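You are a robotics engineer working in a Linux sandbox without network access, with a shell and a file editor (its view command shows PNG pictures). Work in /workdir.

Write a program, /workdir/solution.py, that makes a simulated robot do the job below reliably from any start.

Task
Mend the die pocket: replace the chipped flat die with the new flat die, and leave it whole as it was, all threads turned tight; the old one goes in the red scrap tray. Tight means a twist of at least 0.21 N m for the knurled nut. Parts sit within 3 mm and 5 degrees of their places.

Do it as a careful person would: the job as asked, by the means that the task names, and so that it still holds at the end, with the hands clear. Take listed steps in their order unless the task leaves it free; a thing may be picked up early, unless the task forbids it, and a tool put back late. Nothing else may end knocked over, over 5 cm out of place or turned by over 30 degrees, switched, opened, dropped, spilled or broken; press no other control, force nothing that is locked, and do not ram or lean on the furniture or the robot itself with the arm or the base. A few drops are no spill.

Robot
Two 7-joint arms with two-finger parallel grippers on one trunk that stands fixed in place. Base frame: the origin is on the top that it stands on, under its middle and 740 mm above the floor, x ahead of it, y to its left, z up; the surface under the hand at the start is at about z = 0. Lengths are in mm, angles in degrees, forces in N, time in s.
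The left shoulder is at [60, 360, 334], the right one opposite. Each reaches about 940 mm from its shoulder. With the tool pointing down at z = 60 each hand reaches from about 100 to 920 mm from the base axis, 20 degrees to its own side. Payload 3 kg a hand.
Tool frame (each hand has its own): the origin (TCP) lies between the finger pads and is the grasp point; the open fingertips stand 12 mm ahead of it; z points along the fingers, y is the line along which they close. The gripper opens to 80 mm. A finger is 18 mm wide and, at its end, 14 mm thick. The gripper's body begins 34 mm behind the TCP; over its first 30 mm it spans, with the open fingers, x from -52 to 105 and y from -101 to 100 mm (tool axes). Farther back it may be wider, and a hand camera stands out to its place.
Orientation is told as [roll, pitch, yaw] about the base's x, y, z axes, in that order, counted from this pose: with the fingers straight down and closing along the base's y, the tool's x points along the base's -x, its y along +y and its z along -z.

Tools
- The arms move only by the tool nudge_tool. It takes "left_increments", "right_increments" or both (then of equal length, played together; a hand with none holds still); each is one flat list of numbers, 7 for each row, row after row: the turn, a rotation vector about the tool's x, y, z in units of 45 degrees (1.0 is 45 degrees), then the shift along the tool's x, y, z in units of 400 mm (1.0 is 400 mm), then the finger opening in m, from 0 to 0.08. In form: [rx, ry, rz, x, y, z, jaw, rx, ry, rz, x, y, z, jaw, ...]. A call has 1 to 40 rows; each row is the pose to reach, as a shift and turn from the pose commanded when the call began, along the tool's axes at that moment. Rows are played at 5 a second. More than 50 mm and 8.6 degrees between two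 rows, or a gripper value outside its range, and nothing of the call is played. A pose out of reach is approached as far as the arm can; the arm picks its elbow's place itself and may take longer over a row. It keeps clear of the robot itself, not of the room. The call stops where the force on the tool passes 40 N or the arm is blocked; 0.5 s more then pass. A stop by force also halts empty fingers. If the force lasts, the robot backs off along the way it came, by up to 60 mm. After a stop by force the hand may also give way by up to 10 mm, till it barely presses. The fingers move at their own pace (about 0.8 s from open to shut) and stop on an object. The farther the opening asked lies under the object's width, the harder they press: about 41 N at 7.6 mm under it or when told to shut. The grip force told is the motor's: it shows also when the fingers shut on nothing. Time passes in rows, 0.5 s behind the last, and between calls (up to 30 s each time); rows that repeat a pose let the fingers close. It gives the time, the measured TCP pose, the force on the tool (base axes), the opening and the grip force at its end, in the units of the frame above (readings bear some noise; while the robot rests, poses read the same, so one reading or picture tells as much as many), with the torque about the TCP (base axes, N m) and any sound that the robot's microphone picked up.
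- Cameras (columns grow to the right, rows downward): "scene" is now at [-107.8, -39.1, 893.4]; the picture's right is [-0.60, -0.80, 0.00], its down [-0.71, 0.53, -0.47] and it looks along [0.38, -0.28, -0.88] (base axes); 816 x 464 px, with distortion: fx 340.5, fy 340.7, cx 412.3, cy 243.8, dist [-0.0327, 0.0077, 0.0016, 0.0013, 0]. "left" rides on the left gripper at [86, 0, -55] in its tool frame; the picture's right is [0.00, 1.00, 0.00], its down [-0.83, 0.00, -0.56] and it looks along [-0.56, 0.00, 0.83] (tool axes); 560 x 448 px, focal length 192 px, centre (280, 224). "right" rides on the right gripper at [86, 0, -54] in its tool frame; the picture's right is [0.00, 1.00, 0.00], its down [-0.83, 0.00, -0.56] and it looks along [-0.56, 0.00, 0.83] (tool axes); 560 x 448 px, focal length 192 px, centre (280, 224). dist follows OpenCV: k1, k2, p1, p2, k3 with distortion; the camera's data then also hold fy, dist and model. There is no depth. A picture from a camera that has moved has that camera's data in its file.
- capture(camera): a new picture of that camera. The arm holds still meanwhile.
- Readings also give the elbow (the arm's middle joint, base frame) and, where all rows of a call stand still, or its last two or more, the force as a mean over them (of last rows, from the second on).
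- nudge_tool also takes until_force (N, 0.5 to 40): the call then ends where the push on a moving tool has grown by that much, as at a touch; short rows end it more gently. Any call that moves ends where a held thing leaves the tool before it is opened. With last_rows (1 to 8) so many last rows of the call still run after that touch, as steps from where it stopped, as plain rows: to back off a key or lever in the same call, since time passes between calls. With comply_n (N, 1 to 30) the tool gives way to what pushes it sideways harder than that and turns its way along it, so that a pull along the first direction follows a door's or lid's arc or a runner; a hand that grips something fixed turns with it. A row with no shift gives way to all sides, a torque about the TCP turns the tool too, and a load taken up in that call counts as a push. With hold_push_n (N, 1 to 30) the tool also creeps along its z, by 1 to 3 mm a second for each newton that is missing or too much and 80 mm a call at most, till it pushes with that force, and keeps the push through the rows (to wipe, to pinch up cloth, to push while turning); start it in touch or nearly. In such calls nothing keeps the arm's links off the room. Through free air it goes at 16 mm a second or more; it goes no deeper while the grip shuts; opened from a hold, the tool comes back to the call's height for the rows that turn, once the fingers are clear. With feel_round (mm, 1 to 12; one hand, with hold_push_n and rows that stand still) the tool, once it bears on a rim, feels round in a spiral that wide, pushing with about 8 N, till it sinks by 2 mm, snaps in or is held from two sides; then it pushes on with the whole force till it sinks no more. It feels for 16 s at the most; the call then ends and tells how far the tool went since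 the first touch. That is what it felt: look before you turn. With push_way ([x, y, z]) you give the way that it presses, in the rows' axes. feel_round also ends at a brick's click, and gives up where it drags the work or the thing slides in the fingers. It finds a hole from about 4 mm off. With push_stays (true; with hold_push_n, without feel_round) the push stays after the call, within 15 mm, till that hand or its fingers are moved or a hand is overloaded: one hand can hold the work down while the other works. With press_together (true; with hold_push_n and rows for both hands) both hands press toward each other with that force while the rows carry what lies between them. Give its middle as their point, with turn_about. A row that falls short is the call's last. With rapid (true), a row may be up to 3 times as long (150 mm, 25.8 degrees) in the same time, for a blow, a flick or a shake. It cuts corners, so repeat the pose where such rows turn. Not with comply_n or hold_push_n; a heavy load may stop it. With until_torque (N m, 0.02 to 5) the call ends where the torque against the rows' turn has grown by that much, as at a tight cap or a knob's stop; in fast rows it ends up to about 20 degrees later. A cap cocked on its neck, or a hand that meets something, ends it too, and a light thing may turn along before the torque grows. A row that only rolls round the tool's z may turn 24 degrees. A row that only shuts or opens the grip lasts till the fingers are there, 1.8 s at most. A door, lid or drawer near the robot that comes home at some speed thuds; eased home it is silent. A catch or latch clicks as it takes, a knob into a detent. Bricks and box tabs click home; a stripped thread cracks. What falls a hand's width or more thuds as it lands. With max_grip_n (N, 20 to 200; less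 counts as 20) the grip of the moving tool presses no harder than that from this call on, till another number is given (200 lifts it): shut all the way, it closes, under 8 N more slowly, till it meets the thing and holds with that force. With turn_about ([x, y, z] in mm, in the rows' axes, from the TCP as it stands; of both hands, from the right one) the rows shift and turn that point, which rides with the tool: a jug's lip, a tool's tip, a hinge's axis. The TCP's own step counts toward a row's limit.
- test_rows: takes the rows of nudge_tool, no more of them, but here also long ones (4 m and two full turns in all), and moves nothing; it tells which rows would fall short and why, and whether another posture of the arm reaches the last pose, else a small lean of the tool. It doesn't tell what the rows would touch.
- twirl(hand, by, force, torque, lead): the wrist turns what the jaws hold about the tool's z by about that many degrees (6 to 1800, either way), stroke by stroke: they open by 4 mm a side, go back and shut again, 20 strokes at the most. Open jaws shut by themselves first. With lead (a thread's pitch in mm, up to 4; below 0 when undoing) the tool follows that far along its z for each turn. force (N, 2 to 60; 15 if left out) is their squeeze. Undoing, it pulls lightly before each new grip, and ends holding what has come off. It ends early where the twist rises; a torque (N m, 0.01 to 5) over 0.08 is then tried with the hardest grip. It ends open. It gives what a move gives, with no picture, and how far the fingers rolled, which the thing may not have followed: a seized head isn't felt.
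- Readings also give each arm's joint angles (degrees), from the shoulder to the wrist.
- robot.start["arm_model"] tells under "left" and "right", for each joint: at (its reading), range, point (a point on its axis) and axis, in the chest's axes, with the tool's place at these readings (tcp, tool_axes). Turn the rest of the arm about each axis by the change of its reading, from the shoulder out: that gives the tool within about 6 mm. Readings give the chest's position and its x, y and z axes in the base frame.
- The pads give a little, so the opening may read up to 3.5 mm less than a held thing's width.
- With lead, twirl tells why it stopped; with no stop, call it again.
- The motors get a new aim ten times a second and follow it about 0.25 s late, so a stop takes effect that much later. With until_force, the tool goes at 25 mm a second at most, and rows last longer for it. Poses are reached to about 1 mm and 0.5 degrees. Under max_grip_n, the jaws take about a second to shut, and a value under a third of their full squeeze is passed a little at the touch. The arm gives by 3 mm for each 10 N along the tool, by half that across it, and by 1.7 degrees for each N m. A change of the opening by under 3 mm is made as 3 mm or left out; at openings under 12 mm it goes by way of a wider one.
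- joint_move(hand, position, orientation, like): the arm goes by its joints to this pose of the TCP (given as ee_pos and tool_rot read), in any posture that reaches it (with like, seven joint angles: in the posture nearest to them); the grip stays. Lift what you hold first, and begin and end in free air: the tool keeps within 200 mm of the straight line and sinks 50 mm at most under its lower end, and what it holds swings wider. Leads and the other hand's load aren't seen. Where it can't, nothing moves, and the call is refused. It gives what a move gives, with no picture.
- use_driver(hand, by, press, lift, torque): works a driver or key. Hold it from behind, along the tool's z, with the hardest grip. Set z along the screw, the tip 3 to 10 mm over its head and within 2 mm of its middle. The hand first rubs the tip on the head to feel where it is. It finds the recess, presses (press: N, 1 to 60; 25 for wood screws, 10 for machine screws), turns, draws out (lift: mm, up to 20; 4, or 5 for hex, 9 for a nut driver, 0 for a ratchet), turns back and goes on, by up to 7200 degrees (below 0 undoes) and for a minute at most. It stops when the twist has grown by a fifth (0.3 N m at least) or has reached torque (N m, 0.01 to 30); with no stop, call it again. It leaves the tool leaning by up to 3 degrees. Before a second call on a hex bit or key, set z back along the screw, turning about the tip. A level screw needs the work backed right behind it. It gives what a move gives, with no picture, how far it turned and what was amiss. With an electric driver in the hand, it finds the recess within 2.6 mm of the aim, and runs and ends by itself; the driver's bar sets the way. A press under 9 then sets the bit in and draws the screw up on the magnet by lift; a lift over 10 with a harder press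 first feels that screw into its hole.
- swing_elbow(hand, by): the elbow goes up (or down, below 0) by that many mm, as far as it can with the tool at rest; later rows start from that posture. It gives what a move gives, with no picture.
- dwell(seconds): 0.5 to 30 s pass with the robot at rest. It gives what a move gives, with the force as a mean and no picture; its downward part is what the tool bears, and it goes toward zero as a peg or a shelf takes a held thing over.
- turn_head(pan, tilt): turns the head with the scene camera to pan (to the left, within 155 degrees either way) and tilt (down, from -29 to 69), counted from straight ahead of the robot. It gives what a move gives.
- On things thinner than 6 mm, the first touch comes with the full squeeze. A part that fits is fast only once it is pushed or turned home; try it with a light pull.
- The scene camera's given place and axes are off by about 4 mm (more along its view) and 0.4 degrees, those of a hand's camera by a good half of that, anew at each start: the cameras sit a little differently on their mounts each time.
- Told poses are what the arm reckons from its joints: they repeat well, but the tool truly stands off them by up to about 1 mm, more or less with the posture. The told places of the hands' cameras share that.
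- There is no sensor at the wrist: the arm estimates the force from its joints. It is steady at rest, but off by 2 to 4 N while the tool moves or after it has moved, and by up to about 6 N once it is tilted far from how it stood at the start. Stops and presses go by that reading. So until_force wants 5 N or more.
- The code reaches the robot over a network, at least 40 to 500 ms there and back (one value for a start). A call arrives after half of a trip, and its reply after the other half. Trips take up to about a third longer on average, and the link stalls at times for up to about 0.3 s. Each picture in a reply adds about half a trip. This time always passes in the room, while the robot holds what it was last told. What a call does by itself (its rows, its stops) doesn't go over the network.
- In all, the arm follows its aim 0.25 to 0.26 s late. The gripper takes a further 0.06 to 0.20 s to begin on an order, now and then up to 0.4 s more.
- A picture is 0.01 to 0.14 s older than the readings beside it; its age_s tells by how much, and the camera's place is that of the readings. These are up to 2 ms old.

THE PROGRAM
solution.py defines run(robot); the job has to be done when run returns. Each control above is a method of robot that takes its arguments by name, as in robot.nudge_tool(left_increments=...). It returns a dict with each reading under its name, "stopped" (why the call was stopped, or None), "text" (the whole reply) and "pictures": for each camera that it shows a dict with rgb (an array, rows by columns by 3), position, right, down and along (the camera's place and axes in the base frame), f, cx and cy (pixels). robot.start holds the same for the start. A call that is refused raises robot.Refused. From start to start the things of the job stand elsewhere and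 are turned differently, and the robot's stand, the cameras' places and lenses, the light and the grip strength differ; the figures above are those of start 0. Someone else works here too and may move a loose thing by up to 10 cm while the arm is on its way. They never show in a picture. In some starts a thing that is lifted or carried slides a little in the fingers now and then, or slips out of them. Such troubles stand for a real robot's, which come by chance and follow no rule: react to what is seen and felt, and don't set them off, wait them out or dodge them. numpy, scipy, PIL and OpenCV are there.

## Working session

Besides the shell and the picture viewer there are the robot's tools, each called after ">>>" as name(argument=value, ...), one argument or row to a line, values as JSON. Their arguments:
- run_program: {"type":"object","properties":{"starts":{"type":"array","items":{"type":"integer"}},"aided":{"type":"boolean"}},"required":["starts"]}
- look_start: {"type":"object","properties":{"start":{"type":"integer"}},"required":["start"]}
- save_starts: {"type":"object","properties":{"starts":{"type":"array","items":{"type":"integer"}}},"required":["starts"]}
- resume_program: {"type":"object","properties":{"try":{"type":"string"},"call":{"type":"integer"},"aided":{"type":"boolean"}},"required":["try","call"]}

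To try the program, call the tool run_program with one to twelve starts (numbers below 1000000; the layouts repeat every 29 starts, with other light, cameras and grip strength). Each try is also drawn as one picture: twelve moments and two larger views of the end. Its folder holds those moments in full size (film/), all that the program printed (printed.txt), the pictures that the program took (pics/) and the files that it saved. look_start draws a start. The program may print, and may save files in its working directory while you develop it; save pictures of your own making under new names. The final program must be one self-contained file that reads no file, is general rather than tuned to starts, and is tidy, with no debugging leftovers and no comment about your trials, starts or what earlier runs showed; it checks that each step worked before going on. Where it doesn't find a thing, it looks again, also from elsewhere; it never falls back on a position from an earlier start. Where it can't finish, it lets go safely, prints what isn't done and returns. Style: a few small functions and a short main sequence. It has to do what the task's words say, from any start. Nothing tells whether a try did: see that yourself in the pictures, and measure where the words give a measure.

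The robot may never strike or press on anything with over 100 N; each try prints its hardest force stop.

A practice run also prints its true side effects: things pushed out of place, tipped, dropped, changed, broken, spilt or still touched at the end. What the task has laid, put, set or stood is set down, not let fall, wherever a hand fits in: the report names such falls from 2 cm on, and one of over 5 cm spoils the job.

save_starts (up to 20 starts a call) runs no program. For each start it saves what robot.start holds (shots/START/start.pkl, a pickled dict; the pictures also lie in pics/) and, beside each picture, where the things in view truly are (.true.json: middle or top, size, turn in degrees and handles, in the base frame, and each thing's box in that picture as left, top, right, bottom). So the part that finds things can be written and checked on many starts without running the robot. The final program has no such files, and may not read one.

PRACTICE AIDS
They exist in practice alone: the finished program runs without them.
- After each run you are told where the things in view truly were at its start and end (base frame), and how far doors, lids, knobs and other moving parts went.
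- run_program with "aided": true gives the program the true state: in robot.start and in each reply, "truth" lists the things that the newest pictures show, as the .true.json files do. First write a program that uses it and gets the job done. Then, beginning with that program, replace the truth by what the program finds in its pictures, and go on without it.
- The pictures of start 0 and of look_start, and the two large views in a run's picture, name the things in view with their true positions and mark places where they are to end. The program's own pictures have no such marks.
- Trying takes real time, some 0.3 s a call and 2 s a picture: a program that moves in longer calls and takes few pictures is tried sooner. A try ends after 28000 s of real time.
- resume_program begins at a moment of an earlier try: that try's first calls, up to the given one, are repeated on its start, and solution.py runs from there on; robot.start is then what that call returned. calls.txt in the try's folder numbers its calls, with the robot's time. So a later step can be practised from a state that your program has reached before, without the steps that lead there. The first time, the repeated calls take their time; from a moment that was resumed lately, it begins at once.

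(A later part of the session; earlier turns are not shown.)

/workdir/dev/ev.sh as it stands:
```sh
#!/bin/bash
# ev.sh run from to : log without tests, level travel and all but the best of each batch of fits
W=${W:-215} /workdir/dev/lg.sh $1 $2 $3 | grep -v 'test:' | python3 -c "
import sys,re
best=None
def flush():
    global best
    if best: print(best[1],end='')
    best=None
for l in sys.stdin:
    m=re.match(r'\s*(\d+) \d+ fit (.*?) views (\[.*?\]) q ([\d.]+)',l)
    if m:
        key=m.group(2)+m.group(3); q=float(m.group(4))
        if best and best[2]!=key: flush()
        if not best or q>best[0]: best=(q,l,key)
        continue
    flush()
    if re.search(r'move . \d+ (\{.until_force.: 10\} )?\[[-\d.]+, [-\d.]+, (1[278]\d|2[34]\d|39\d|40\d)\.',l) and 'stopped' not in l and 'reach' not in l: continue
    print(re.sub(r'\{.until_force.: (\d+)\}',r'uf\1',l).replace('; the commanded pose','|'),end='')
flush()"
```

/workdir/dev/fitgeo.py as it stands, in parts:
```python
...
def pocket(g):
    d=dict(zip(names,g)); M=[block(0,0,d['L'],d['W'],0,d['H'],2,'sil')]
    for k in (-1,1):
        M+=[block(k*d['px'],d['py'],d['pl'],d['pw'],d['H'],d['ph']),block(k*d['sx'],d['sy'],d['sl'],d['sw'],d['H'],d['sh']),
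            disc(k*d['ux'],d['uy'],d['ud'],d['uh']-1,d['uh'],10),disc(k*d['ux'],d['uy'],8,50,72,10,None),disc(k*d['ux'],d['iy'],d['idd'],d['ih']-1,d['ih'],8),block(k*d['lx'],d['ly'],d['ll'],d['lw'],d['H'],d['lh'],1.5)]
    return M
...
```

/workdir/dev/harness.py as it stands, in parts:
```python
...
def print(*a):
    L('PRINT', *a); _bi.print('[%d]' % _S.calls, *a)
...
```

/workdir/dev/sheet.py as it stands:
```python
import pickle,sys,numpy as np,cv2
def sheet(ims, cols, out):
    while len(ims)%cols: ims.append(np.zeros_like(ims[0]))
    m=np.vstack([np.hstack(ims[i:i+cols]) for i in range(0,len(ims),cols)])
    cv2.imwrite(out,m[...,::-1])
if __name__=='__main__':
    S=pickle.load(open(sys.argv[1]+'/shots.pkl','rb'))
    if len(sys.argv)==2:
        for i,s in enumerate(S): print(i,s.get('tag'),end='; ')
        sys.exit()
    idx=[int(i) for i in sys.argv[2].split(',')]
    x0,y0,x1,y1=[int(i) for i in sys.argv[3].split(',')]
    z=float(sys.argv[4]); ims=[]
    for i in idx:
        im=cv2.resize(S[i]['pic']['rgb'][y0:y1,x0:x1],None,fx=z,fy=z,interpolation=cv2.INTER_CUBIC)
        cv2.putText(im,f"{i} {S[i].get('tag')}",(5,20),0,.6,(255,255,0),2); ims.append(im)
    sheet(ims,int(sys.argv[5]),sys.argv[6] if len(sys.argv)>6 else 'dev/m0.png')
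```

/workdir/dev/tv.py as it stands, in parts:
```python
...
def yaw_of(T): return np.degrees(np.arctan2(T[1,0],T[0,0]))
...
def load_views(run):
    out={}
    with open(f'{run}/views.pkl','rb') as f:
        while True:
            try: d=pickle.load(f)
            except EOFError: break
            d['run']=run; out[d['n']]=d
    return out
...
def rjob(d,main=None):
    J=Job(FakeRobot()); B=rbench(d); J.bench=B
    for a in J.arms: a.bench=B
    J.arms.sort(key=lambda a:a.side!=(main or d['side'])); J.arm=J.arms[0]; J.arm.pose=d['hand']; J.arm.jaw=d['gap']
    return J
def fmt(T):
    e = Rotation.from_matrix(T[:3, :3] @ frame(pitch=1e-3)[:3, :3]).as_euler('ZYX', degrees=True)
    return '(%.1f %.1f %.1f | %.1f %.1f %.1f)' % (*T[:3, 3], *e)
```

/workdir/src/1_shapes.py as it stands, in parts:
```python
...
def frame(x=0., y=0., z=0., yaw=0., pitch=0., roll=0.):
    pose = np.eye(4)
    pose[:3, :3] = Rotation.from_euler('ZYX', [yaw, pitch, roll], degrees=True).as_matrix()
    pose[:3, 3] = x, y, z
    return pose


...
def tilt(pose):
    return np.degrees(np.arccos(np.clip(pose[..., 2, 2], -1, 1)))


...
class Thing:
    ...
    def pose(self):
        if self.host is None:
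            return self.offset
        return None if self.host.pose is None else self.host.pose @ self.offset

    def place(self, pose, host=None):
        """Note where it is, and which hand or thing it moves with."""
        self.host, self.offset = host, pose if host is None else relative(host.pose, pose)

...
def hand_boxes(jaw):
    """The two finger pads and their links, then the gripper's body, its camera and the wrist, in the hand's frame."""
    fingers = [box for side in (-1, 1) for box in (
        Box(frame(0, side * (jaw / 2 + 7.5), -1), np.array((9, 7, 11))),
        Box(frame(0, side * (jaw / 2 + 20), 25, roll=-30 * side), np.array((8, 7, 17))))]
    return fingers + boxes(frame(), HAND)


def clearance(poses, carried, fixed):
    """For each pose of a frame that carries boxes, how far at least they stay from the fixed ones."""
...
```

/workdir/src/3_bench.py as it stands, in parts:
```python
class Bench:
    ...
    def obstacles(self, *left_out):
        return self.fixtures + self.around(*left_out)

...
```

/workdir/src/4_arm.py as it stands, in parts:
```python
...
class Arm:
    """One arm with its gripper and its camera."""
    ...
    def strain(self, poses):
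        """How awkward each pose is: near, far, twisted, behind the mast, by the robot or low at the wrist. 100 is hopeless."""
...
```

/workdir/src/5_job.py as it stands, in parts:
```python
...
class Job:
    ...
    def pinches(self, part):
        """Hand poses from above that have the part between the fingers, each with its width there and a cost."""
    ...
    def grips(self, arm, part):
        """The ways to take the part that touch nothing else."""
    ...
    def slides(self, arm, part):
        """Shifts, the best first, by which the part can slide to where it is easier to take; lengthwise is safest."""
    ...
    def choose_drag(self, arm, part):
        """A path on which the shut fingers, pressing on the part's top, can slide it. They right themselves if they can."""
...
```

```bash
cd /workdir && cat dev/harness.py; cat dev/lg.sh; cat dev/build.sh
```

```text
# ================= development harness =================
import pickle as _pk, time as _time, traceback as _tb, builtins as _bi
_log = open('log.txt', 'w')
_T0 = _time.time()
class _S: clock = 0; truth = []; calls = 0; views = 0; tests = 0; mishaps = 0
np.set_printoptions(suppress=True, precision=1, linewidth=200)
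def L(*a):
    _log.write('%4d %5.0f ' % (_S.calls, _S.clock) + ' '.join(str(x) for x in a) + '\n'); _log.flush()
def print(*a):
    L('PRINT', *a); _bi.print('[%d]' % _S.calls, *a)
def _fmt(T):
    e = Rotation.from_matrix(T[:3, :3] @ frame(pitch=1e-3)[:3, :3]).as_euler('ZYX', degrees=True)
    return '(%.1f %.1f %.1f | %.1f %.1f %.1f)' % (*T[:3, 3], *e)
_NAMES = {'die pocket': 'die pocket', 'scrap tray': 'scrap tray', 'new die': 'flat die', 'chipped die': 'chipped flat die', 'clamp': 'die clamp', 'nut': 'knurled nut'}
def _err(thing, T):
    c = [t for t in _S.truth if t['name'] == _NAMES[thing.name] and 'centre' in t]
    if not c: return ''
    t = min(c, key=lambda t: np.linalg.norm(T[:3, 3] - t['centre'])); p = np.array(t['centre'], float)
    if thing.name == 'die pocket': p[2] = 8
    if thing.name == 'scrap tray': p[2] = 13
    if thing.name == 'nut': p += 3 * T[:3, 2]
    y = wrap(yaw_of(T) - t['yaw'] - 90 * (thing.name == 'clamp'))
    return 'ERR %s yaw %s tilt %s' % (T[:3, 3] - p, '-' if thing.round else '%.1f' % y, t['tilt'])
class _Robot:
    def __init__(s, r): s._r = r; s.start = r.start; s.Refused = r.Refused
    def __getattr__(s, name):
        def call(**kw):
            _S.calls += 1
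            try: r = getattr(s._r, name)(**kw)
            except s.Refused as e:
                L('REFUSED', name, e); raise
            _S.clock = r.get('clock', _S.clock)
            if name == 'capture':
                _S.truth = r.get('truth', []); _S.pic = r['pictures'][kw['camera']]
            elif name == 'test_rows':
                _S.tests += 1
                if 'every row' not in r['text']: L('   test:', r['text'][:170].replace('\n', ' '))
            elif name == 'joint_move':
                L('   JOINT_MOVE', r[kw['hand'] + '_joint angles'], r['stopped'] or '')
            elif name == 'twirl':
                h = kw['hand']; L('   twirl', kw['by'], r[h + '_ee_pos'], r[h + '_tool_rot'], r['stopped'], [l for l in r['text'].split('\n') if 'rolled' in l or 'strokes' in l or 'sound' in l])
            elif name == 'nudge_tool':
                h = 'left' if 'left_increments' in kw else 'right'
                L('   move', h[0], len(kw[h + '_increments']) // 7, {k: v for k, v in kw.items() if 'incr' not in k} or '', r[h + '_ee_pos'], r[h + '_tool_rot'], 'F', r[h + '_wrist_force'], 'Mz', r[h + '_moment'][2], 'gap', r[h + '_finger_gap'], r[h + '_grasp_force'], 'J', ' '.join('%.0f' % q for q in r[h + '_joint angles']), r['stopped'] or '',
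                  *[l for l in r['text'].split('\n') if 'sound' in l or 'reach' in l or 'feel' in l or 'felt' in l or 'sank' in l or 'touch' in l])
            return r
        return call
_look = Arm.look
def look(self):
    v = _look(self); _S.views += 1; v.number = _S.views
    pic = dict(_S.pic); pic['rgb'] = cv2.imencode('.png', pic['rgb'], [cv2.IMWRITE_PNG_COMPRESSION, 1])[1] if SAVE_RGB else None
    with open('views.pkl', 'ab') as f:
        _pk.dump(dict(n=_S.views, call=_S.calls, pic=pic, camera=self.camera, hand=self.pose, gap=self.gap, truth=_S.truth, things=[t.pose for t in self.bench.things], mark=self.bench.new_die.mark and tuple(self.bench.new_die.mark), spots=self.bench.spots, side=self.side, ends=self.bench.ends), f)
    return v
SAVE_RGB = False
Arm.look = look
_fit = Bench.fit
def fit(self, thing, views, guesses, *a, **k):
    f = _fit(self, thing, views, guesses, *a, **k)
    L('  fit', thing.name, 'views', [getattr(v, 'number', 0) for v in views], 'q %.2f' % f.quality, _fmt(f.pose), 'moved', f.pose[:3, 3] - guesses[0][:3, 3], _err(thing, f.pose),
      'mount %s' % f.mount[:3, 3] if np.any(f.mount[:3, 3]) else '', 'hold ' + _fmt(relative(thing.host.pose, f.pose)) if isinstance(thing.host, Arm) else '')
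    return f
Bench.fit = fit
def _wrap(cls, name):
    f = getattr(cls, name)
    def g(self, *a, **k):
        L(name.upper(), *[getattr(x, 'name', None) or (_fmt(x) if getattr(x, 'shape', 0) == (4, 4) else getattr(getattr(x, 'host', 0), 'name', x)) for x in a])
        return f(self, *a, **k)
    setattr(cls, name, g)
_wrap(Arm, 'unwind') if 0 else None
for _n in ('overview', 'survey', 'find', 'choose_grip', 'approach', 'lift', 'put', 'back_off', 'unscrew', 'screw_on', 'withdraw', 'drag', 'inspect'):
    if hasattr(Job, _n): _wrap(Job, _n)
_run = run
def run(robot):
    try: _run(_Robot(robot))
    except Exception:
        L(_tb.format_exc()); _bi.print(_tb.format_exc()[-700:])
    _bi.print('calls %d views %d tests %d clock %.0f wall %.0f cpu %.0f' % (_S.calls, _S.views, _S.tests, _S.clock, _time.time() - _T0, _time.process_time()))
#!/bin/bash
# lg.sh run from to : compact log
awk -v a=${2:-0} -v b=${3:-99999} '$1>=a && $1<=b' runs/$1/log.txt | sed -e 's/the force on the tool changed by as much as was asked/TOUCH/; s/\(\.[0-9]\)[0-9]*/\1/3g; s/  */ /g' | cut -c1-${W:-175}
#!/bin/bash
cd /workdir
if [ "$1" = clean ]; then cat src/*.py > solution.py; else cat src/*.py dev/harness.py $1 > solution.py; fi
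python -c "import ast;ast.parse(open('/workdir/solution.py').read())" && wc -l solution.py
```

```bash
cd /workdir && cat > dev/t57.py <<'EOF'
import sys; sys.path.insert(0,'/workdir/dev')
from tv import *
import re
run='/workdir/runs/038_start57'
V=load_views(run); d=V[69]
J=rjob(d,'left'); B=J.bench
B.old_die.place(frame(302.4,130.3,14,89,0,90))
fails={int(l.split()[0]):l.split('test:')[1][28:150] for l in open(run+'/log.txt') if 'test:' in l}
class R:
    Refused=ValueError; n=398
    def test_rows(s,**k):
        s.n+=1; return {'text':fails.get(s.n,'every row is in reach')}
a=J.arms[0]; a.robot=r=R()
_route=Arm.route
def route(self,goal,*further):
    n=r.n; out=_route(self,goal,*further)
    print(n+1,r.n,fmt(further[0]),fmt(further[-1]) if len(further)>1 else '', 's%.0f'%self.strain(further[0])[0],'OK' if out else fails.get(r.n,'')[:70].strip())
    return out
Arm.route=route
print(fmt(B.new_die.pose))
print([tuple(np.round(s[:2,3]).astype(int)) for s in J.slides(a,B.new_die)])
dr=J.choose_drag(a,B.new_die); print(fmt(dr[0]),fmt(dr[-1]))
EOF
python3 dev/t57.py 2>&1 | sed 's/np.int64//g' | cut -c1-900
```

```text
(64.9 -240.4 17.0 | 159.8 0.0 0.0)
[((145), (-39)), ((150), (0)), ((-50), (87)), ((-87), (50)), ((-52), (30)), ((-26), (97)), ((-71), (71)), ((0), (100)), ((-58), (16)), ((-39), (145)), ((-97), (26)), ((-42), (42)), ((-26), (15)), ((-29), (8)), ((97), (-26)), ((-30), (52)), ((-16), (58)), ((-75), (130)), ((0), (60)), ((-21), (21))]
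399 400 (33.7 -228.9 46.0 | -75.0 -15.0 0.0)  s87 row 7, 8 (row 7: the arm would meet the robot's body; short by 20.0 m
401 402 (33.7 -228.9 46.0 | -90.0 -15.0 0.0)  s93 row 7, 8 (row 7: the arm would meet the robot's body; short by 16.0 m
403 404 (33.7 -228.9 46.0 | -75.0 -15.0 -20.0)  s87 row 7, 8 (row 7: the arm would meet the robot's body; short by 15.0 m
405 406 (33.7 -228.9 46.0 | -60.0 -15.0 -0.0)  s102 row 7, 8 (row 7: the arm would meet the robot's body; short by 17.0 m
407 408 (33.7 -228.9 46.0 | -90.0 -15.0 -20.0)  s93 row 7, 8 (row 7: the arm would meet the robot's body; short by 25.0 m
409 409 (33.7 -228.9 46.0 | -75.0 -30.0 -20.0)  s84 OK
410 411 (33.7 -228.9 46.0 | -90.0 -30.0 0.0)  s89 OK
412 413 (33.7 -228.9 46.0 | -75.0 0.0 0.0)  s121 row 6, 7, 8 (row 6: the arm would meet the other arm; short by 18.0 m
414 415 (33.7 -228.9 46.0 | -60.0 -15.0 -20.0)  s99 row 7, 8 (row 7: the arm would meet the robot's body; short by 8.0 mm
416 417 (33.7 -228.9 46.0 | -105.0 -15.0 0.0)  s109 row 6, 7 (row 6: the arm would meet the robot's body; short by 27.0 m
418 418 (33.7 -228.9 46.0 | -90.0 -30.0 -20.0)  s89 OK
419 420 (33.7 -228.9 46.0 | -45.0 -15.0 -20.0)  s101 row 8 (row 8: the arm would meet the robot's body; short by 13.0 mm a
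421 422 (33.7 -228.9 46.0 | -120.0 -15.0 0.0)  s111 row 6, 7 (row 6: the arm would meet the robot's body; short by 17.0 m
423 424 (33.7 -228.9 46.0 | -120.0 -30.0 0.0)  s98 row 6, 7 (row 6: the arm would meet the robot's body; short by 4.0 mm
425 426 (33.7 -228.9 46.0 | -45.0 -15.0 0.0)  s114 row 7, 8 (row 7: the arm would meet the robot's body; short by 68.0 m
427 428 (33.7 -228.9 46.0 | -90.0 0.0 0.0)  s129 row 5, 6, 7 (row 5: the arm would meet the other arm; short by 18.0 m
429 429 (33.7 -228.9 46.0 | -105.0 -30.0 0.0)  s101 OK
430 431 (33.7 -228.9 46.0 | -45.0 0.0 -20.0)  s115 row 7, 8 (row 7: the arm would meet the robot's body; short by 20.0 m
432 433 (33.7 -228.9 46.0 | -60.0 -30.0 -20.0)  s100 row 7, 8 (row 7: the arm would meet the robot's body; short by 31.0 m
434 434 (33.7 -228.9 46.0 | -75.0 -30.0 0.0)  s107 OK
435 436 (33.7 -228.9 46.0 | -105.0 -30.0 -20.0)  s102 row 7, 8 (row 7: the arm would meet the robot's body; short by 11.0 m
437 438 (33.7 -228.9 46.0 | -60.0 0.0 -0.0)  s140 row 6, 7, 8 (row 6: the arm would meet the other arm; short by 18.0 m
439 440 (33.7 -228.9 46.0 | -60.0 0.0 -20.0)  s121 row 7, 8 (row 7: the arm would meet the robot's body; short by 32.0 m
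441 442 (33.7 -228.9 46.0 | -75.0 0.0 -20.0)  s121 row 7, 8 (row 7: the arm would meet the other arm; short by 40.0 mm a
443 444 (33.7 -228.9 46.0 | -120.0 -15.0 20.0)  s118 row 7 (row 7: the arm would meet the robot's body; short by 42.0 mm a
445 446 (33.7 -228.9 46.0 | -120.0 -30.0 20.0)  s108 OK
447 448 (33.7 -228.9 46.0 | -45.0 0.0 -0.0)  s143 row 6, 7, 8 (row 6: the arm would meet the other arm; short by 18.0 m
449 450 (64.9 -240.4 46.0 | -90.0 -15.0 0.0)  s129 row 7, 8 (row 7: the arm would meet the robot's body; short by 22.0 m
451 452 (33.7 -228.9 46.0 | -105.0 0.0 0.0)  s145 row 5, 6, 7 (row 5: the arm would meet the other arm; short by 18.0 m
453 454 (33.7 -228.9 46.0 | -120.0 -30.0 -20.0)  s110 row 6, 7 (row 6: the arm would meet the robot's body; short by 19.0 m
455 456 (33.7 -228.9 46.0 | -105.0 -15.0 -20.0)  s121 row 6, 7 (row 6: the arm would meet the robot's body; short by 35.0 m
457 458 (33.7 -228.9 46.0 | -45.0 -30.0 -20.0)  s111 row 8, 9 (row 8: the arm would meet the robot's body; short by 75.0 m
459 460 (33.7 -228.9 46.0 | -90.0 0.0 -20.0)  s129 row 7, 8 (row 7: the arm would meet the other arm; short by 63.0 mm a
461 462 (64.9 -240.4 46.0 | -90.0 -30.0 0.0)  s121 row 8 (row 8: the arm would meet the robot's body; short by 43.0 mm a
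463 464 (33.7 -228.9 46.0 | -120.0 0.0 0.0)  s154 row 5, 6, 7 (row 5: the arm would meet the other arm; short by 18.0 m
465 466 (64.9 -240.4 46.0 | -105.0 -15.0 0.0)  s139 row 6, 7 (row 6: the arm would meet the robot's body; short by 21.0 m
467 468 (64.9 -240.4 46.0 | -90.0 -15.0 20.0)  s129 row 7, 8 (row 7: the arm would meet the robot's body; short by 41.0 m
469 470 (64.9 -240.4 46.0 | -90.0 -15.0 -20.0)  s129 row 7, 8 (row 7: the arm would meet the robot's body; short by 25.0 m
471 472 (64.9 -240.4 46.0 | -90.0 -30.0 -20.0)  s121 row 7, 8 (row 7: the arm would meet the other arm; short by 8.0 mm an
473 474 (64.9 -240.4 46.0 | -90.0 -30.0 20.0)  s121 row 7, 8 (row 7: the arm would meet the robot's body; short by 13.0 m
475 476 (33.7 -228.9 46.0 | -75.0 -30.0 -20.0) (178.6 -267.7 46.0 | -75.0 0.0 0.0) s84 row 9, 10, 11, 12, 13, 14, 15, 16, 17 (row 9: the arm would meet the
477 478 (33.7 -228.9 46.0 | -90.0 -30.0 0.0) (178.6 -267.7 46.0 | -90.0 0.0 0.0) s89 row 9, 10, 11, 12, 13, 14, 15, 16, 17 (row 9: the arm would meet the
479 480 (33.7 -228.9 46.0 | -90.0 -30.0 -20.0) (178.6 -267.7 46.0 | -90.0 0.0 0.0) s89 row 9, 10, 11, 12, 13, 14, 15, 16, 17 (row 9: the arm would meet the
481 482 (33.7 -228.9 46.0 | -105.0 -30.0 0.0) (178.6 -267.7 46.0 | -105.0 0.0 0.0) s101 row 9, 10, 11, 12, 13, 14, 15, 16, 17 (row 9: the arm would meet the
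483 484 (33.7 -228.9 46.0 | -75.0 -30.0 0.0) (178.6 -267.7 46.0 | -75.0 0.0 0.0) s107 row 9, 10, 11, 12, 13, 14, 15, 16, 17 (row 9: the arm would meet the
485 486 (33.7 -228.9 46.0 | -120.0 -30.0 20.0) (178.6 -267.7 46.0 | -120.0 0.0 0.0) s108 row 8, 9, 10, 11, 12, 13, 14, 15, 16 (row 8: the arm would meet the r
487 488 (33.7 -228.9 46.0 | -75.0 -30.0 -20.0) (183.7 -228.9 46.0 | -75.0 0.0 0.0) s84 row 10, 11, 12, 13, 14, 15, 16 (row 10: the arm would meet the robot'
489 490 (33.7 -228.9 46.0 | -90.0 -30.0 0.0) (183.7 -228.9 46.0 | -90.0 0.0 0.0) s89 row 9, 10, 11, 12, 13, 14, 15, 16 (row 9: the arm would meet the robo
491 492 (33.7 -228.9 46.0 | -90.0 -30.0 -20.0) (183.7 -228.9 46.0 | -90.0 0.0 0.0) s89 row 9, 10, 11, 12, 13, 14, 15, 16 (row 9: the arm would meet the robo
493 494 (33.7 -228.9 46.0 | -75.0 -30.0 0.0) (183.7 -228.9 46.0 | -75.0 0.0 0.0) s107 row 9, 10, 11, 12, 13, 14, 15, 16 (row 9: the arm would meet the robo
495 496 (33.7 -228.9 46.0 | -75.0 -30.0 -20.0) (-16.3 -142.3 46.0 | -75.0 0.0 0.0) s84 row 12, 13, 14 (row 12: the arm would meet the other arm; short by 4.
497 498 (33.7 -228.9 46.0 | -75.0 -30.0 -20.0) (-16.3 -142.3 46.0 | -75.0 -30.0 -20.0) s84 row 11, 12, 13, 14 (row 11: the arm would meet the robot's body; shor
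499 500 (33.7 -228.9 46.0 | -90.0 -30.0 0.0) (-16.3 -142.3 46.0 | -90.0 0.0 0.0) s89 row 12, 13, 14 (row 12: the arm would meet the other arm; short by 7.
501 502 (33.7 -228.9 46.0 | -90.0 -30.0 0.0) (-16.3 -142.3 46.0 | -90.0 -30.0 0.0) s89 row 10, 11, 12, 13, 14 (row 10: the arm would meet the robot's body;
503 504 (33.7 -228.9 46.0 | -90.0 -30.0 -20.0) (-16.3 -142.3 46.0 | -90.0 0.0 0.0) s89 row 11, 12, 13, 14 (row 11: the arm would meet the robot's body; shor
505 506 (33.7 -228.9 46.0 | -90.0 -30.0 -20.0) (-16.3 -142.3 46.0 | -90.0 -30.0 -20.0) s89 row 12, 13, 14 (row 12: the arm would meet the robot's body; short by
507 508 (33.7 -228.9 46.0 | -105.0 -30.0 0.0) (-16.3 -142.3 46.0 | -105.0 0.0 0.0) s101 row 12, 13, 14 (row 12: the arm would meet the other arm; short by 14
509 510 (33.7 -228.9 46.0 | -105.0 -30.0 0.0) (-16.3 -142.3 46.0 | -105.0 -30.0 0.0) s101 row 11, 12, 13, 14 (row 11: the arm would meet the robot's body; shor
511 512 (33.7 -228.9 46.0 | -75.0 -30.0 0.0) (-16.3 -142.3 46.0 | -75.0 0.0 0.0) s107 row 12, 13, 14 (row 12: joint 6 at its end (1 is at the shoulder); sh
513 514 (33.7 -228.9 46.0 | -75.0 -30.0 0.0) (-16.3 -142.3 46.0 | -75.0 -30.0 0.0) s107 row 10, 11, 12, 13, 14 (row 10: the arm would meet the robot's body;
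515 516 (33.7 -228.9 46.0 | -120.0 -30.0 20.0) (-16.3 -142.3 46.0 | -120.0 0.0 0.0) s108 row 11, 12, 13 (row 11: the arm would meet the robot's body; short by
517 518 (33.7 -228.9 46.0 | -120.0 -30.0 20.0) (-16.3 -142.3 46.0 | -120.0 -30.0 20.0) s108 row 10, 11, 12, 13 (row 10: the arm would meet the robot's body; shor
519 520 (33.7 -228.9 46.0 | -75.0 -30.0 -20.0) (-52.9 -178.9 46.0 | -75.0 0.0 0.0) s84 row 12, 13, 14 (row 12: the arm would meet the other arm; short by 15
521 522 (33.7 -228.9 46.0 | -75.0 -30.0 -20.0) (-52.9 -178.9 46.0 | -75.0 -30.0 -20.0) s84 row 11, 13, 14 (row 11: the arm would meet the robot's body; short by
523 524 (33.7 -228.9 46.0 | -90.0 -30.0 0.0) (-52.9 -178.9 46.0 | -90.0 0.0 0.0) s89 row 12, 13, 14 (row 12: joint 6 at its end (1 is at the shoulder); sh
525 526 (33.7 -228.9 46.0 | -90.0 -30.0 0.0) (-52.9 -178.9 46.0 | -90.0 -30.0 0.0) s89 row 11, 12, 13, 14 (row 11: the arm would meet the robot's body; shor
527 528 (33.7 -228.9 46.0 | -90.0 -30.0 -20.0) (-52.9 -178.9 46.0 | -90.0 0.0 0.0) s89 row 11, 12, 13, 14 (row 11: the arm would meet the robot's body; shor
529 529 (33.7 -228.9 46.0 | -90.0 -30.0 -20.0) (-52.9 -178.9 46.0 | -90.0 -30.0 -20.0) s89 OK
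(33.7 -228.9 46.0 | -90.0 -30.0 -20.0) (-52.9 -178.9 46.0 | -90.0 -30.0 -20.0)
```

```bash
cd /workdir && for r in 032_start115 031_start28 031_start57 031_start86; do echo == $r; W=210 dev/ev.sh $r 0 2000 | grep -B2 -A2 'hold_push' | grep -v 'fit \|BACK' | cut -c1-210 | grep 'uf6\|hold_push\|PRINT' | head -12; done; W=230 dev/ev.sh 038_start57 912 1213 | grep 'uf6\|hold_push'
```

```text
== 032_start115
 288 484 move l 8 uf6 [34.4, -227.8, 49.3] [0.2, -30.1, -75.2] F [-1.1, 0.4, 1.1] Mz 0.1 gap 0.0 31.5 stopped in row 7 (left hand): TOUCH| now lies on the row's line, as far al
 289 488 move l 18 {'hold_push_n': 10, 'push_way': [0.5015107371594575, -0.0030199420305944136, 0.8]} [35.0, -168.3, 46.3] [-0.1, -0.2, -75.0] F [0.2, -3.0, 5.1] Mz -0.0 gap 0.0 30.9 
 343 541 move l 8 uf6 [52.9, -201.6, 48.2] [-0.3, -14.9, -105.0] F [0.7, -0.1, 1.2] Mz 0.0 gap 0.0 30.9 stopped in row 6 (left hand): TOUCH| now lies on the row's line, as far 
 344 545 move l 18 {'hold_push_n': 10, 'push_way': [0.2571327931546963, 0.005059910198875556, 0.9]} [1.0, -171.3, 46.3] [0.3, 0.0, -105.1] F [2.2, -2.6, 7.4] Mz -0.0 gap 0.0 30.7 
== 031_start28
 142 114 move l 8 uf6 [32.0, -229.5, 49.1] [-0.2, -30.4, -104.9] F [-1.0, 1.2, 2.3] Mz -0.0 gap 0.0 33.2 stopped in row 4 (left hand): TOUCH| now lies on the row's line, as far
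 143 117 move l 18 {'hold_push_n': 12, 'push_way': [0.5060337641211637, 0.0030107345600681457, 0.8]} [83.6, -202.4, 47.7] [-0.1, -12.6, -105.1] F [-0.3, 1.1, 0.1] Mz -0.0 gap 0.0 0.1 stopped in row 14 (left han
 143 117 PRINT Trying again: stopped in row 14 (left hand): the force on the tool passed its limit at 40 N (the readings are from after the stop)| is now the measured one.
 174 158 move l 8 uf6 [78.8, -203.7, 48.2] [0.1, -14.9, -59.8] F [-1.6, 0.3, 2.3] Mz -0.2 gap 0.0 33.8 stopped in row 7 (left hand): TOUCH| now lies on the row's line, as far a
 175 161 move l 13 {'hold_push_n': 12, 'push_way': [0.25713279315469617, -0.0016866435833651217, 0.9]} [39.7, -182.2, 46.8] [-0.1, -4.3, -59.8] F [-1.0, 0.7, 0.8] Mz -0.0 gap 0.0 34.3 stopped in row 13 (left ha
 175 161 PRINT Trying again: stopped in row 13 (left hand): the arm was blocked (hand on something outside)| is now the measured one.
 250 231 move l 8 uf6 [35.7, -177.9, 51.9] [-20.2, -15.0, -120.0] F [0.0, 1.9, 3.5] Mz 0.0 gap 0.0 34.7 stopped in row 2 (left hand): TOUCH| now lies on the row's line, as far 
 251 234 move l 18 {'hold_push_n': 12, 'push_way': [0.25881904510252063, 0.3335324481837866, 0.9]} [24.9, -143.7, 49.8] [-12.0, -9.6, -120.2] F [0.7, -1.3, 12.5] Mz -0.0 gap 0.0 33.6 left hand out of reach, app
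 252 236 PRINT Trying again: the hand does not get there.
== 031_start57
 154 135 move l 8 uf6 [33.5, -228.1, 49.2] [-0.2, -30.1, -104.7] F [0.7, -1.8, 2.6] Mz 0.0 gap 0.0 32.1 stopped in row 7 (left hand): TOUCH| now lies on the row's line, as far 
 155 139 move l 18 {'hold_push_n': 12, 'push_way': [0.5015107371594574, 0.003019942030594469, 0.8]} [118.5, -179.5, 46.7] [-0.2, -0.3, -105.2] F [-0.9, -2.6, 5.5] Mz -0.0 gap 0.0 31.5 
 181 174 move l 8 uf6 [102.0, -185.8, 46.5] [-0.1, -0.1, -104.9] F [-0.6, 0.5, 1.5] Mz 0.1 gap 0.0 31.8 stopped in row 8 (left hand): TOUCH| now lies on the row's line, as far 
 182 177 move l 13 {'hold_push_n': 12, 'push_way': [0.0017453283658983088, 0.001745325707611866, 0.9]} [76.9, -163.9, 46.5] [0.3, -0.1, -104.9] F [0.7, -4.5, 11.1] Mz 0.0 gap 0.0 32.0 left hand out of reach, ap
 183 180 PRINT Trying again: the hand does not get there.
== 031_start86
 121 144 move l 8 uf6 [33.1, -229.5, 52.4] [-19.9, -30.1, -90.0] F [-0.9, 0.1, 3.6] Mz 0.1 gap 0.0 30.4 stopped in row 2 (left hand): TOUCH| now lies on the row's line, as far 
 122 148 move l 18 {'hold_push_n': 12, 'push_way': [0.5015107371594574, 0.29447985139969735, 0.8]} [122.2, -178.5, 46.4] [-0.2, 0.3, -90.3] F [1.0, -0.4, 0.9] Mz 0.0 gap 0.0 30.4 
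 998 976 move l 8 uf6 [-20.9, -191.4, 50.2] [-20.1, 0.0, -90.4] F [-0.8, -0.3, 2.3] Mz 0.1 gap 0.0 32.6 J 78 32 17 124 26 27 -20 stopped in row 5 (left hand): TOUCH| now lies on the row's line, as
 999 980 move l 12 {'hold_push_n': 10, 'push_way': [-2.7755575615628914e-17, 0.34365969458561607, 0.9]} [2.4, -198.4, 47.0] [-3.2, -0.1, -89.6] F [-2.0, -0.8, 5.1] Mz 0.0 gap 0.0 31.8 J 85 31 10 124 -4 25 8 left hand out of reach,
1070 1002 move l 8 uf6 [39.1, -207.7, 51.6] [-20.0, -15.0, -90.1] F [0.8, 0.1, 2.0] Mz 0.1 gap 0.0 32.4 J 57 35 33 130 23 8 -32 stopped in row 3 (left hand): TOUCH| now lies on the row's line, as 
1071 1005 move l 12 {'hold_push_n': 10, 'push_way': [0.25881904510252074, 0.3303660895493522, 0.9]} [65.1, -216.2, 51.7] [-19.8, -15.1, -89.9] F [-4.4, -0.7, 9.9] Mz 0.1 gap 0.0 31.4 J 55 36 32 128 22 10 -33 
1209 1065 move l 8 uf6 [31.7, -206.5, 48.1] [0.0, -14.6, -105.4] F [0.1, -1.7, 1.4] Mz 0.0 gap 0.0 31.1 J 63 34 23 128 -46 10 20 stopped in row 6 (left hand): TOUCH| now lies on the row's line, as
1210 1073 move l 36 {'hold_push_n': 10, 'push_way': [0.25206935824311366, -1.3877787807814457e-17, 0.9]} [181.8, -207.3, 46.3] [-0.2, -0.5, -105.0] F [-2.4, 0.3, 6.9] Mz 0.0 gap 0.0 32.0 J 46 38 31 118 -35 33 -4 
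```

```bash
cd /workdir && cat > dev/t57b.py <<'EOF'
import sys; sys.path.insert(0,'/workdir/dev')
from tv import *
run='/workdir/runs/038_start57'
V=load_views(run); d=V[69]
J=rjob(d,'left'); B=J.bench; self=J; arm=J.arms[0]; part=B.new_die
B.old_die.place(frame(302.4,130.3,14,89,0,90))
poses, widths, costs = self.pinches(part)
hands = poses[np.argsort(costs + 3 * tilt(poses))[:24]]
print(fmt(B.pocket.pose))
p0=part.pose
for way in range(-30,135,15):
    row=[]
    for length in (30, 60, 100, 150):
        part.place(p0)
        shifts = np.array([frame(*step * frame(yaw=way)[:3, 0]) for step in range(0, length + 1, 10)])
        gaps = self.bench.gaps(part, shifts @ part.pose)
        if gaps.min() > min(gaps[0] - 1, 5):
            room = clearance(shifts[-1] @ hands, hand_boxes(widths.min() + 16), self.bench.obstacles(part)[1:])
            sideways = abs(np.sin(np.radians(way - yaw_of(part.pose)))) * (part.half[0] - part.half[1])
            cramp = (arm.strain(shifts[-1] @ hands) + 4 * (15 - room).clip(0)).min()
            part.place(shifts[-1]@p0); g=list(J.grips(arm,part))
            s=min([arm.strain(x.pose)[0] for x in g],default=-1)
            row.append('(%4.0f %4.0f) c%4.0f sw%3.0f g%3d s%3.0f'%(*part.pose[:2,3],cramp,3*sideways,len(g),s))
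        else: row.append('-'*34)
    print('%4d'%way,' | '.join(row))
EOF
python3 dev/t57b.py
```

```text
(181.5 -90.6 8.0 | -120.3 0.0 0.0)
 -30 (  91 -255) c 482 sw 18 g  0 s -1 | ---------------------------------- | ---------------------------------- | ----------------------------------
 -15 (  94 -248) c 452 sw 10 g  0 s -1 | ( 123 -256) c 321 sw 10 g  0 s -1 | ( 161 -266) c 146 sw 10 g  4 s 93 | ( 210 -279) c  20 sw 10 g136 s  8
   0 (  95 -240) c 398 sw 36 g  0 s -1 | ( 125 -240) c 284 sw 36 g  0 s -1 | ( 165 -240) c 148 sw 36 g 10 s 77 | ( 215 -240) c  13 sw 36 g166 s  4
  15 (  94 -233) c 324 sw 61 g  0 s -1 | ( 123 -225) c 262 sw 61 g  0 s -1 | ( 161 -214) c 141 sw 61 g 25 s 61 | ----------------------------------
  30 (  91 -225) c 276 sw 81 g  0 s -1 | ( 117 -210) c 203 sw 81 g  0 s -1 | ( 151 -190) c 148 sw 81 g 46 s 63 | ----------------------------------
  45 (  86 -219) c 240 sw 95 g  0 s -1 | ( 107 -198) c 158 sw 95 g  0 s -1 | ---------------------------------- | ----------------------------------
  60 (  80 -214) c 210 sw103 g  0 s -1 | (  95 -188) c 123 sw103 g  0 s -1 | ---------------------------------- | ----------------------------------
  75 (  73 -211) c 185 sw105 g  0 s -1 | (  80 -182) c  96 sw105 g  6 s 93 | ---------------------------------- | ----------------------------------
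  90 (  65 -210) c 166 sw 99 g  0 s -1 | (  65 -180) c  77 sw 99 g 10 s 77 | (  65 -140) c  33 sw 99 g163 s 26 | ----------------------------------
 105 (  57 -211) c 151 sw 86 g  0 s -1 | (  49 -182) c  85 sw 86 g  6 s 85 | (  39 -144) c  43 sw 86 g141 s 34 | (  26  -95) c  38 sw 86 g111 s 21
 120 (  50 -214) c 142 sw 67 g  0 s -1 | (  35 -188) c 102 sw 67 g  2 s 81 | (  15 -154) c  58 sw 67 g 84 s 52 | ( -10 -110) c  90 sw 67 g 56 s 31
```

```bash
cd /workdir && cat runs/038_start28/printed.txt | cut -c1-160 | head -30; W=190 dev/ev.sh 038_start28 250 420 | grep -v 'move l' | head -50
```

```text
[205] Trying again: the clamp slipped out of the fingers.
[223] DROP clamp (248.7 -94.6 135.2 | -41.3 0.1 0.1)
[225] Trying again: the clamp slipped out of the fingers.
[261] DROP chipped die (285.6 74.8 134.8 | -96.9 -15.1 -1.7)
[263] Trying again: the chipped die slipped out of the fingers.
[995] Trying again: the chipped die is not between the fingers.
[1015] Trying again: the chipped die slipped out of the fingers.
[1043] Trying again: the fingers did not close on the chipped die.
[1058] Trying again: the fingers did not close on the chipped die.
[1073] Trying again: the fingers did not close on the chipped die.
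[1103] Trying again: the chipped die is not between the fingers.
[1134] Trying again: the fingers did not close on the chipped die.
[1153] Trying again: the fingers did not close on the chipped die.
[1200] Trying again: the fingers did not close on the chipped die.
[1214] Trying again: the fingers did not close on the chipped die.
[1229] Trying again: the fingers did not close on the chipped die.
[1229] Stopped: it failed again and again. Not done: put the chipped die in the scrap tray; put the new die in its place; put the clamp in its place; put the cl
calls 1235 views 158 tests 643 clock 1470 wall 814 cpu 150
 250 402 fit die pocket views [39] q 0.76 (181.4 -89.1 8.0 | -120.1 0.0 0.0) moved [0.5 0.3 0. ] ERR [-0.6 0.9 -0. ] yaw -0.1 tilt 0 
 250 402 fit chipped die views [39] q 0.83 (176.1 -86.3 33.0 | -119.3 0.0 0.0) moved [ 0.6 -0.6 0. ] ERR [ 0.1 0.7 -0. ] yaw 0.7 tilt 0 
 253 406 fit chipped die views [40] q 0.76 (176.2 -86.8 33.0 | -119.5 0.0 0.0) moved [ 0.1 -0.5 0. ] ERR [ 0.2 0.2 -0. ] yaw 0.5 tilt 0 
 254 406 LIFT chipped die 20.0
 257 410 fit chipped die views [42] q 0.74 (175.1 -86.9 72.2 | -119.7 -3.1 0.1) moved [-0.8 -0.9 -2.3] ERR [-0.9 -0.9 -1.8] yaw 0.3 tilt 0 hold (1.8 -0.2 -16.0 | -0.4 -3.2 -0.0)
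 257 410 PUT chipped die scrap tray
 261 412 PRINT DROP chipped die (285.6 74.8 134.8 | -96.9 -15.1 -1.7)
 263 417 PRINT Trying again: the chipped die slipped out of the fingers.
 263 417 BACK_OFF chipped die
 265 419 fit chipped die views [43] q 0.24 (174.3 -81.9 33.0 | -119.4 0.0 -0.0) moved [-1.8 4.9 0. ] ERR [ -97.7 -286.9 12. ] yaw -20.4 tilt 180 
 265 419 FIND chipped die (286.8 73.7 135.4 | -96.9 -15.3 -1.9)
 282 438 fit scrap tray views [44, 45, 46, 47] q 0.68 (289.6 176.6 13.0 | 88.4 0.0 0.0) moved [-1.5 2.9 0. ] ERR [-1.4 2.6 -0. ] yaw -179.6 tilt 0 
 282 438 fit chipped die views [44, 45, 46, 47] q 0.61 (505.4 255.6 33.9 | 79.6 30.0 2.5) moved [ 12.1 -21.7 7.6] ERR [233.4 50.6 12.9] yaw 178.6 tilt 180 
 304 481 fit scrap tray views [48, 49, 50, 51] q 0.88 (290.3 173.2 13.0 | -92.4 0.0 0.0) moved [1. 0. 0.] ERR [-0.7 -0.8 -0. ] yaw -0.4 tilt 0 
 304 481 fit chipped die views [48, 49, 50, 51] q 0.90 (271.0 205.3 20.7 | 81.2 -0.0 0.5) moved [-0.7 2.4 -2.7] ERR [-1. 0.3 -0.3] yaw -179.8 tilt 180 
 304 481 CHOOSE_GRIP chipped die scrap tray
 304 481 DRAG chipped die
 357 516 BACK_OFF chipped die
 360 519 fit chipped die views [52] q 0.91 (287.0 157.5 20.7 | 83.7 -0.0 0.5) moved [ 0.4 10.1 0. ] ERR [-1. 1.5 -0.3] yaw -179.3 tilt 180 
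 360 519 FIND chipped die (282.5 113.3 92.6 | -134.9 0.4 -0.1)
 377 536 fit scrap tray views [53, 54, 55, 56] q 0.89 (307.3 129.3 13.0 | -89.9 0.0 -0.0) moved [-1.2 0.5 0. ] ERR [ 0.3 0.3 -0. ] yaw 0.1 tilt 0 
 377 536 fit chipped die views [53, 54, 55, 56] q 0.89 (287.7 157.1 20.7 | 83.6 -0.2 -0.2) moved [1.2 9.8 0. ] ERR [-0.3 1.1 -0.3] yaw -179.4 tilt 180 
 381 555 JOINT_MOVE [42.0, -15.5, 15.5, 146.5, 5.4, 48.6, -48.9] 
 381 555 CHOOSE_GRIP chipped die scrap tray
 381 555 DRAG chipped die
```

```bash
cd /workdir && cat runs/038_start8/printed.txt | cut -c1-160 | head -30; W=190 dev/ev.sh 038_start8 245 380 | grep -v 'move [lr] [0-9]* \[' | head -50
```

```text
[106] DROP nut (384.8 -225.9 135.3 | -156.6 0.0 -0.0)
[108] Trying again: the nut slipped out of the fingers.
[254] DROP chipped die (385.0 49.7 135.0 | -88.8 -12.1 -30.4)
[256] Trying again: the chipped die slipped out of the fingers.
[322] Trying again: the new die slipped out of the fingers.
[412] Trying again: the clamp slipped out of the fingers.
[646] The die pocket is mended.
calls 651 views 105 tests 151 clock 1118 wall 617 cpu 48
 245 408 move l 2 uf10 [232.7, -113.0, 45.0] [-0.3, 0.2, -104.9] F [1.0, -0.4, 1.1] Mz 0.1 gap 35.7 0.0 J 32 31 34 133 -40 26 -7 
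 246 408 fit chipped die views [37] q 0.88 (232.8 -113.7 33.0 | -105.0 0.0 0.0) moved [0.1 0.4 0. ] ERR [0.8 0.3 0. ] yaw 1.0 tilt 0 
 247 408 LIFT chipped die 20.0
 249 412 move l 2 uf22 [232.9, -113.2, 87.9] [-0.3, 0.2, -104.8] F [0.5, 0.9, -4.4] Mz -0.0 gap 19.9 35.0 J 26 25 40 135 -33 30 -12 
 250 412 fit chipped die views [39] q 0.85 (232.3 -113.8 75.5 | -105.0 -0.3 0.1) moved [-0.4 0. -0.4] ERR [0.3 0.2 0.5] yaw -0.0 tilt 0 hold (0.7 -0.4 -12.4 | -0.2 -0.5 0.4)
 250 412 PUT chipped die scrap tray
 254 413 PRINT DROP chipped die (385.0 49.7 135.0 | -88.8 -12.1 -30.4)
 256 418 PRINT Trying again: the chipped die slipped out of the fingers.
 256 418 BACK_OFF chipped die
 258 420 fit chipped die views [40] q 0.42 (233.8 -114.1 33.0 | -111.3 0.0 0.0) moved [ 1. -0.5 0. ] ERR [-144.2 -181.1 23. ] yaw -83.3 tilt 90 
 258 420 FIND chipped die (384.6 49.1 134.7 | -88.7 -12.5 -30.4)
 275 438 fit scrap tray views [41, 42, 43, 44] q 0.84 (436.6 243.2 13.0 | -112.2 0.0 0.0) moved [ 4.2 -0.8 0. ] ERR [ 1.6 2.2 -0. ] yaw -0.2 tilt 0 
 275 438 fit chipped die views [41, 42, 43, 44] q 0.85 (378.6 67.1 10.0 | 151.9 0.0 90.0) moved [ 1.3 -1.7 0. ] ERR [0.6 0.1 0. ] yaw 179.9 tilt 90 
 279 454 JOINT_MOVE [56.4, -15.0, 1.1, 146.7, 0.2, 48.2, -45.2] 
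 279 454 CHOOSE_GRIP chipped die scrap tray
 281 454 APPROACH chipped die (378.6 67.1 16.0 | -28.1 0.0 0.0) 50.0
 284 467 move l 6 uf10 [379.8, 67.7, 57.9] [0.0, 0.0, -28.2] F [1.9, 0.0, 0.8] Mz -0.0 gap 50.0 0.0 J 40 16 2 149 -2 15 16 
 285 467 fit chipped die views [45] q 0.77 (378.5 66.8 10.0 | 151.8 0.0 90.0) moved [-0.2 -0.3 0. ] ERR [ 0.5 -0.2 0. ] yaw 179.8 tilt 90 
 287 471 move l 2 uf10 [378.3, 67.2, 16.3] [0.4, 0.2, -28.2] F [0.8, 1.9, -0.4] Mz 0.1 gap 50.0 0.0 J 41 24 1 147 -4 9 18 
 288 471 fit chipped die views [46] q 0.85 (378.9 66.7 10.0 | 152.0 0.0 90.0) moved [ 0.4 -0. 0. ] ERR [ 0.9 -0.3 0. ] yaw -180.0 tilt 90 
 288 471 LIFT chipped die 34.00000000000001
 290 475 move l 2 uf22 [378.2, 67.1, 58.0] [0.4, 0.2, -28.2] F [-0.8, -0.9, -3.7] Mz -0.0 gap 33.9 35.0 J 40 16 2 149 -3 15 17 
 291 475 fit chipped die views [47] q 0.94 (379.1 66.6 51.4 | 152.0 0.5 90.0) moved [ 0.3 -0.2 -0.3] ERR [ 1.1 -0.4 -0.6] yaw 180.0 tilt 90 hold (1.1 -0.0 -6.6 | -179.8 0.7 90.4)
 291 475 PUT chipped die scrap tray
 296 483 move l 2 uf10 [437.1, 243.7, 63.3] [0.8, 0.7, -112.9] F [0.2, 1.1, -3.5] Mz -0.0 gap 33.9 35.4 J 22 11 -5 157 1 11 -96 
 297 483 fit chipped die views [48] q 0.85 (436.6 242.7 56.7 | 67.2 -0.3 89.5) moved [-0.2 -0. -0.1] ERR [-0.4 -0.3 0.7] yaw -179.8 tilt 91 hold (1.2 -0.2 -6.6 | -179.9 0.4 90.3)
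 297 483 fit scrap tray views [48] q 0.76 (436.4 240.3 13.0 | -112.1 0.0 0.0) moved [-0.1 -2.9 0. ] ERR [ 1.4 -0.7 -0. ] yaw -0.1 tilt 0 
 299 488 move l 8 uf6 [437.0, 241.2, 20.3] [0.3, 0.1, -112.0] F [0.1, 2.1, -2.9] Mz -0.0 gap 33.9 34.9 J 21 20 -2 154 7 5 -99 stopped in row 8 (left hand): TOUCH; the commande
 302 490 fit scrap tray views [49] q 0.61 (434.1 239.6 13.0 | -114.0 0.0 0.0) moved [-2.3 -0.7 0. ] ERR [-0.9 -1.4 -0. ] yaw -2.0 tilt 0 
 302 490 fit chipped die views [49] q 0.88 (436.7 240.5 14.0 | 68.1 -0.0 90.0) moved [2.6 0.9 0. ] ERR [-0.3 -0.5 0. ] yaw -179.9 tilt 90 
 302 490 CHOOSE_GRIP new die die pocket
 308 501 APPROACH new die (449.0 -421.8 30.0 | -18.0 0.0 0.0) 36.0
 311 519 move r 9 uf10 [449.2, -420.8, 72.5] [0.3, 0.0, -17.9] F [0.4, -0.4, 2.7] Mz 0.0 gap 36.3 0.3 J -6 9 -2 157 2 14 7 
 312 519 fit new die views [50] q 0.81 (448.2 -420.2 17.0 | -17.3 0.0 0.0) moved [-0.9 1.5 0. ] ERR [ 0.2 0.8 -0. ] yaw -0.3 tilt 0 mount [-0.3 0.4 -0.3] 
 314 523 move r 2 uf10 [448.2, -419.8, 29.7] [-0.2, -0.1, -17.4] F [0.0, -0.8, 2.3] Mz -0.1 gap 36.3 0.1 J -7 18 -2 155 2 7 7 
 315 523 fit new die views [51] q 0.69 (448.4 -419.5 17.0 | -16.8 0.0 -0.0) moved [0.2 0.7 0. ] ERR [ 0.4 1.5 -0. ] yaw 0.2 tilt 0 mount [-0.2 -0.4 2.4] 
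 315 523 LIFT new die 20.0
 317 527 move r 2 uf22 [447.6, -419.7, 71.4] [-0.2, -0.1, -17.4] F [-0.5, -0.4, -4.6] Mz -0.0 gap 19.9 35.1 J -6 10 -3 157 1 14 8 
 318 527 fit new die views [52] q 0.73 (448.1 -419.0 60.8 | -17.1 -1.2 -0.2) moved [0.4 0.8 2.1] ERR [-0.9 1. 1.8] yaw -0.1 tilt 0 hold (0.2 0.9 -10.6 | 0.2 -1.1 0.0)
 318 527 PUT new die die pocket
 322 530 PRINT Trying again: the new die slipped out of the fingers.
 322 530 BACK_OFF new die
 324 532 fit new die views [53] q 0.00 (448.6 -419.6 17.0 | -16.8 -0.0 180.0) moved [ 0.2 -0.1 0. ] ERR [ -29.4 -119.6 -0. ] yaw -16.8 tilt 0 mount [ 0. -0.1 0.1] 
 324 532 FIND new die (479.8 -250.8 124.8 | 5.7 0.1 -0.4)
 340 547 fit new die views [54, 55, 56, 57] q 0.70 (477.8 -300.5 17.0 | 0.6 0.0 -0.0) moved [0.9 1.8 0. ] ERR [-0.2 -0.5 0. ] yaw 0.6 tilt 0 mount [-1.2 0.4 0.8] 
 340 547 CHOOSE_GRIP new die die pocket
 346 562 APPROACH new die (477.8 -300.5 30.0 | 0.6 0.0 -0.0) 36.0
 350 588 move l 9 uf10 [477.0, -300.1, 71.6] [0.0, 0.3, 0.4] F [2.0, 0.8, 1.4] Mz 0.0 gap 35.8 0.0 J 49 65 15 56 -15 61 64 
 351 588 fit new die views [58] q 0.00 (473.8 -300.5 17.0 | 0.6 -0.0 180.0) moved [-4.1 -0. 0. ] ERR [ 8.8 -63.5 0. ] yaw -2.4 tilt 0 
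 351 588 FIND new die (477.0 -300.1 71.6 | 0.4 0.3 0.0)
```

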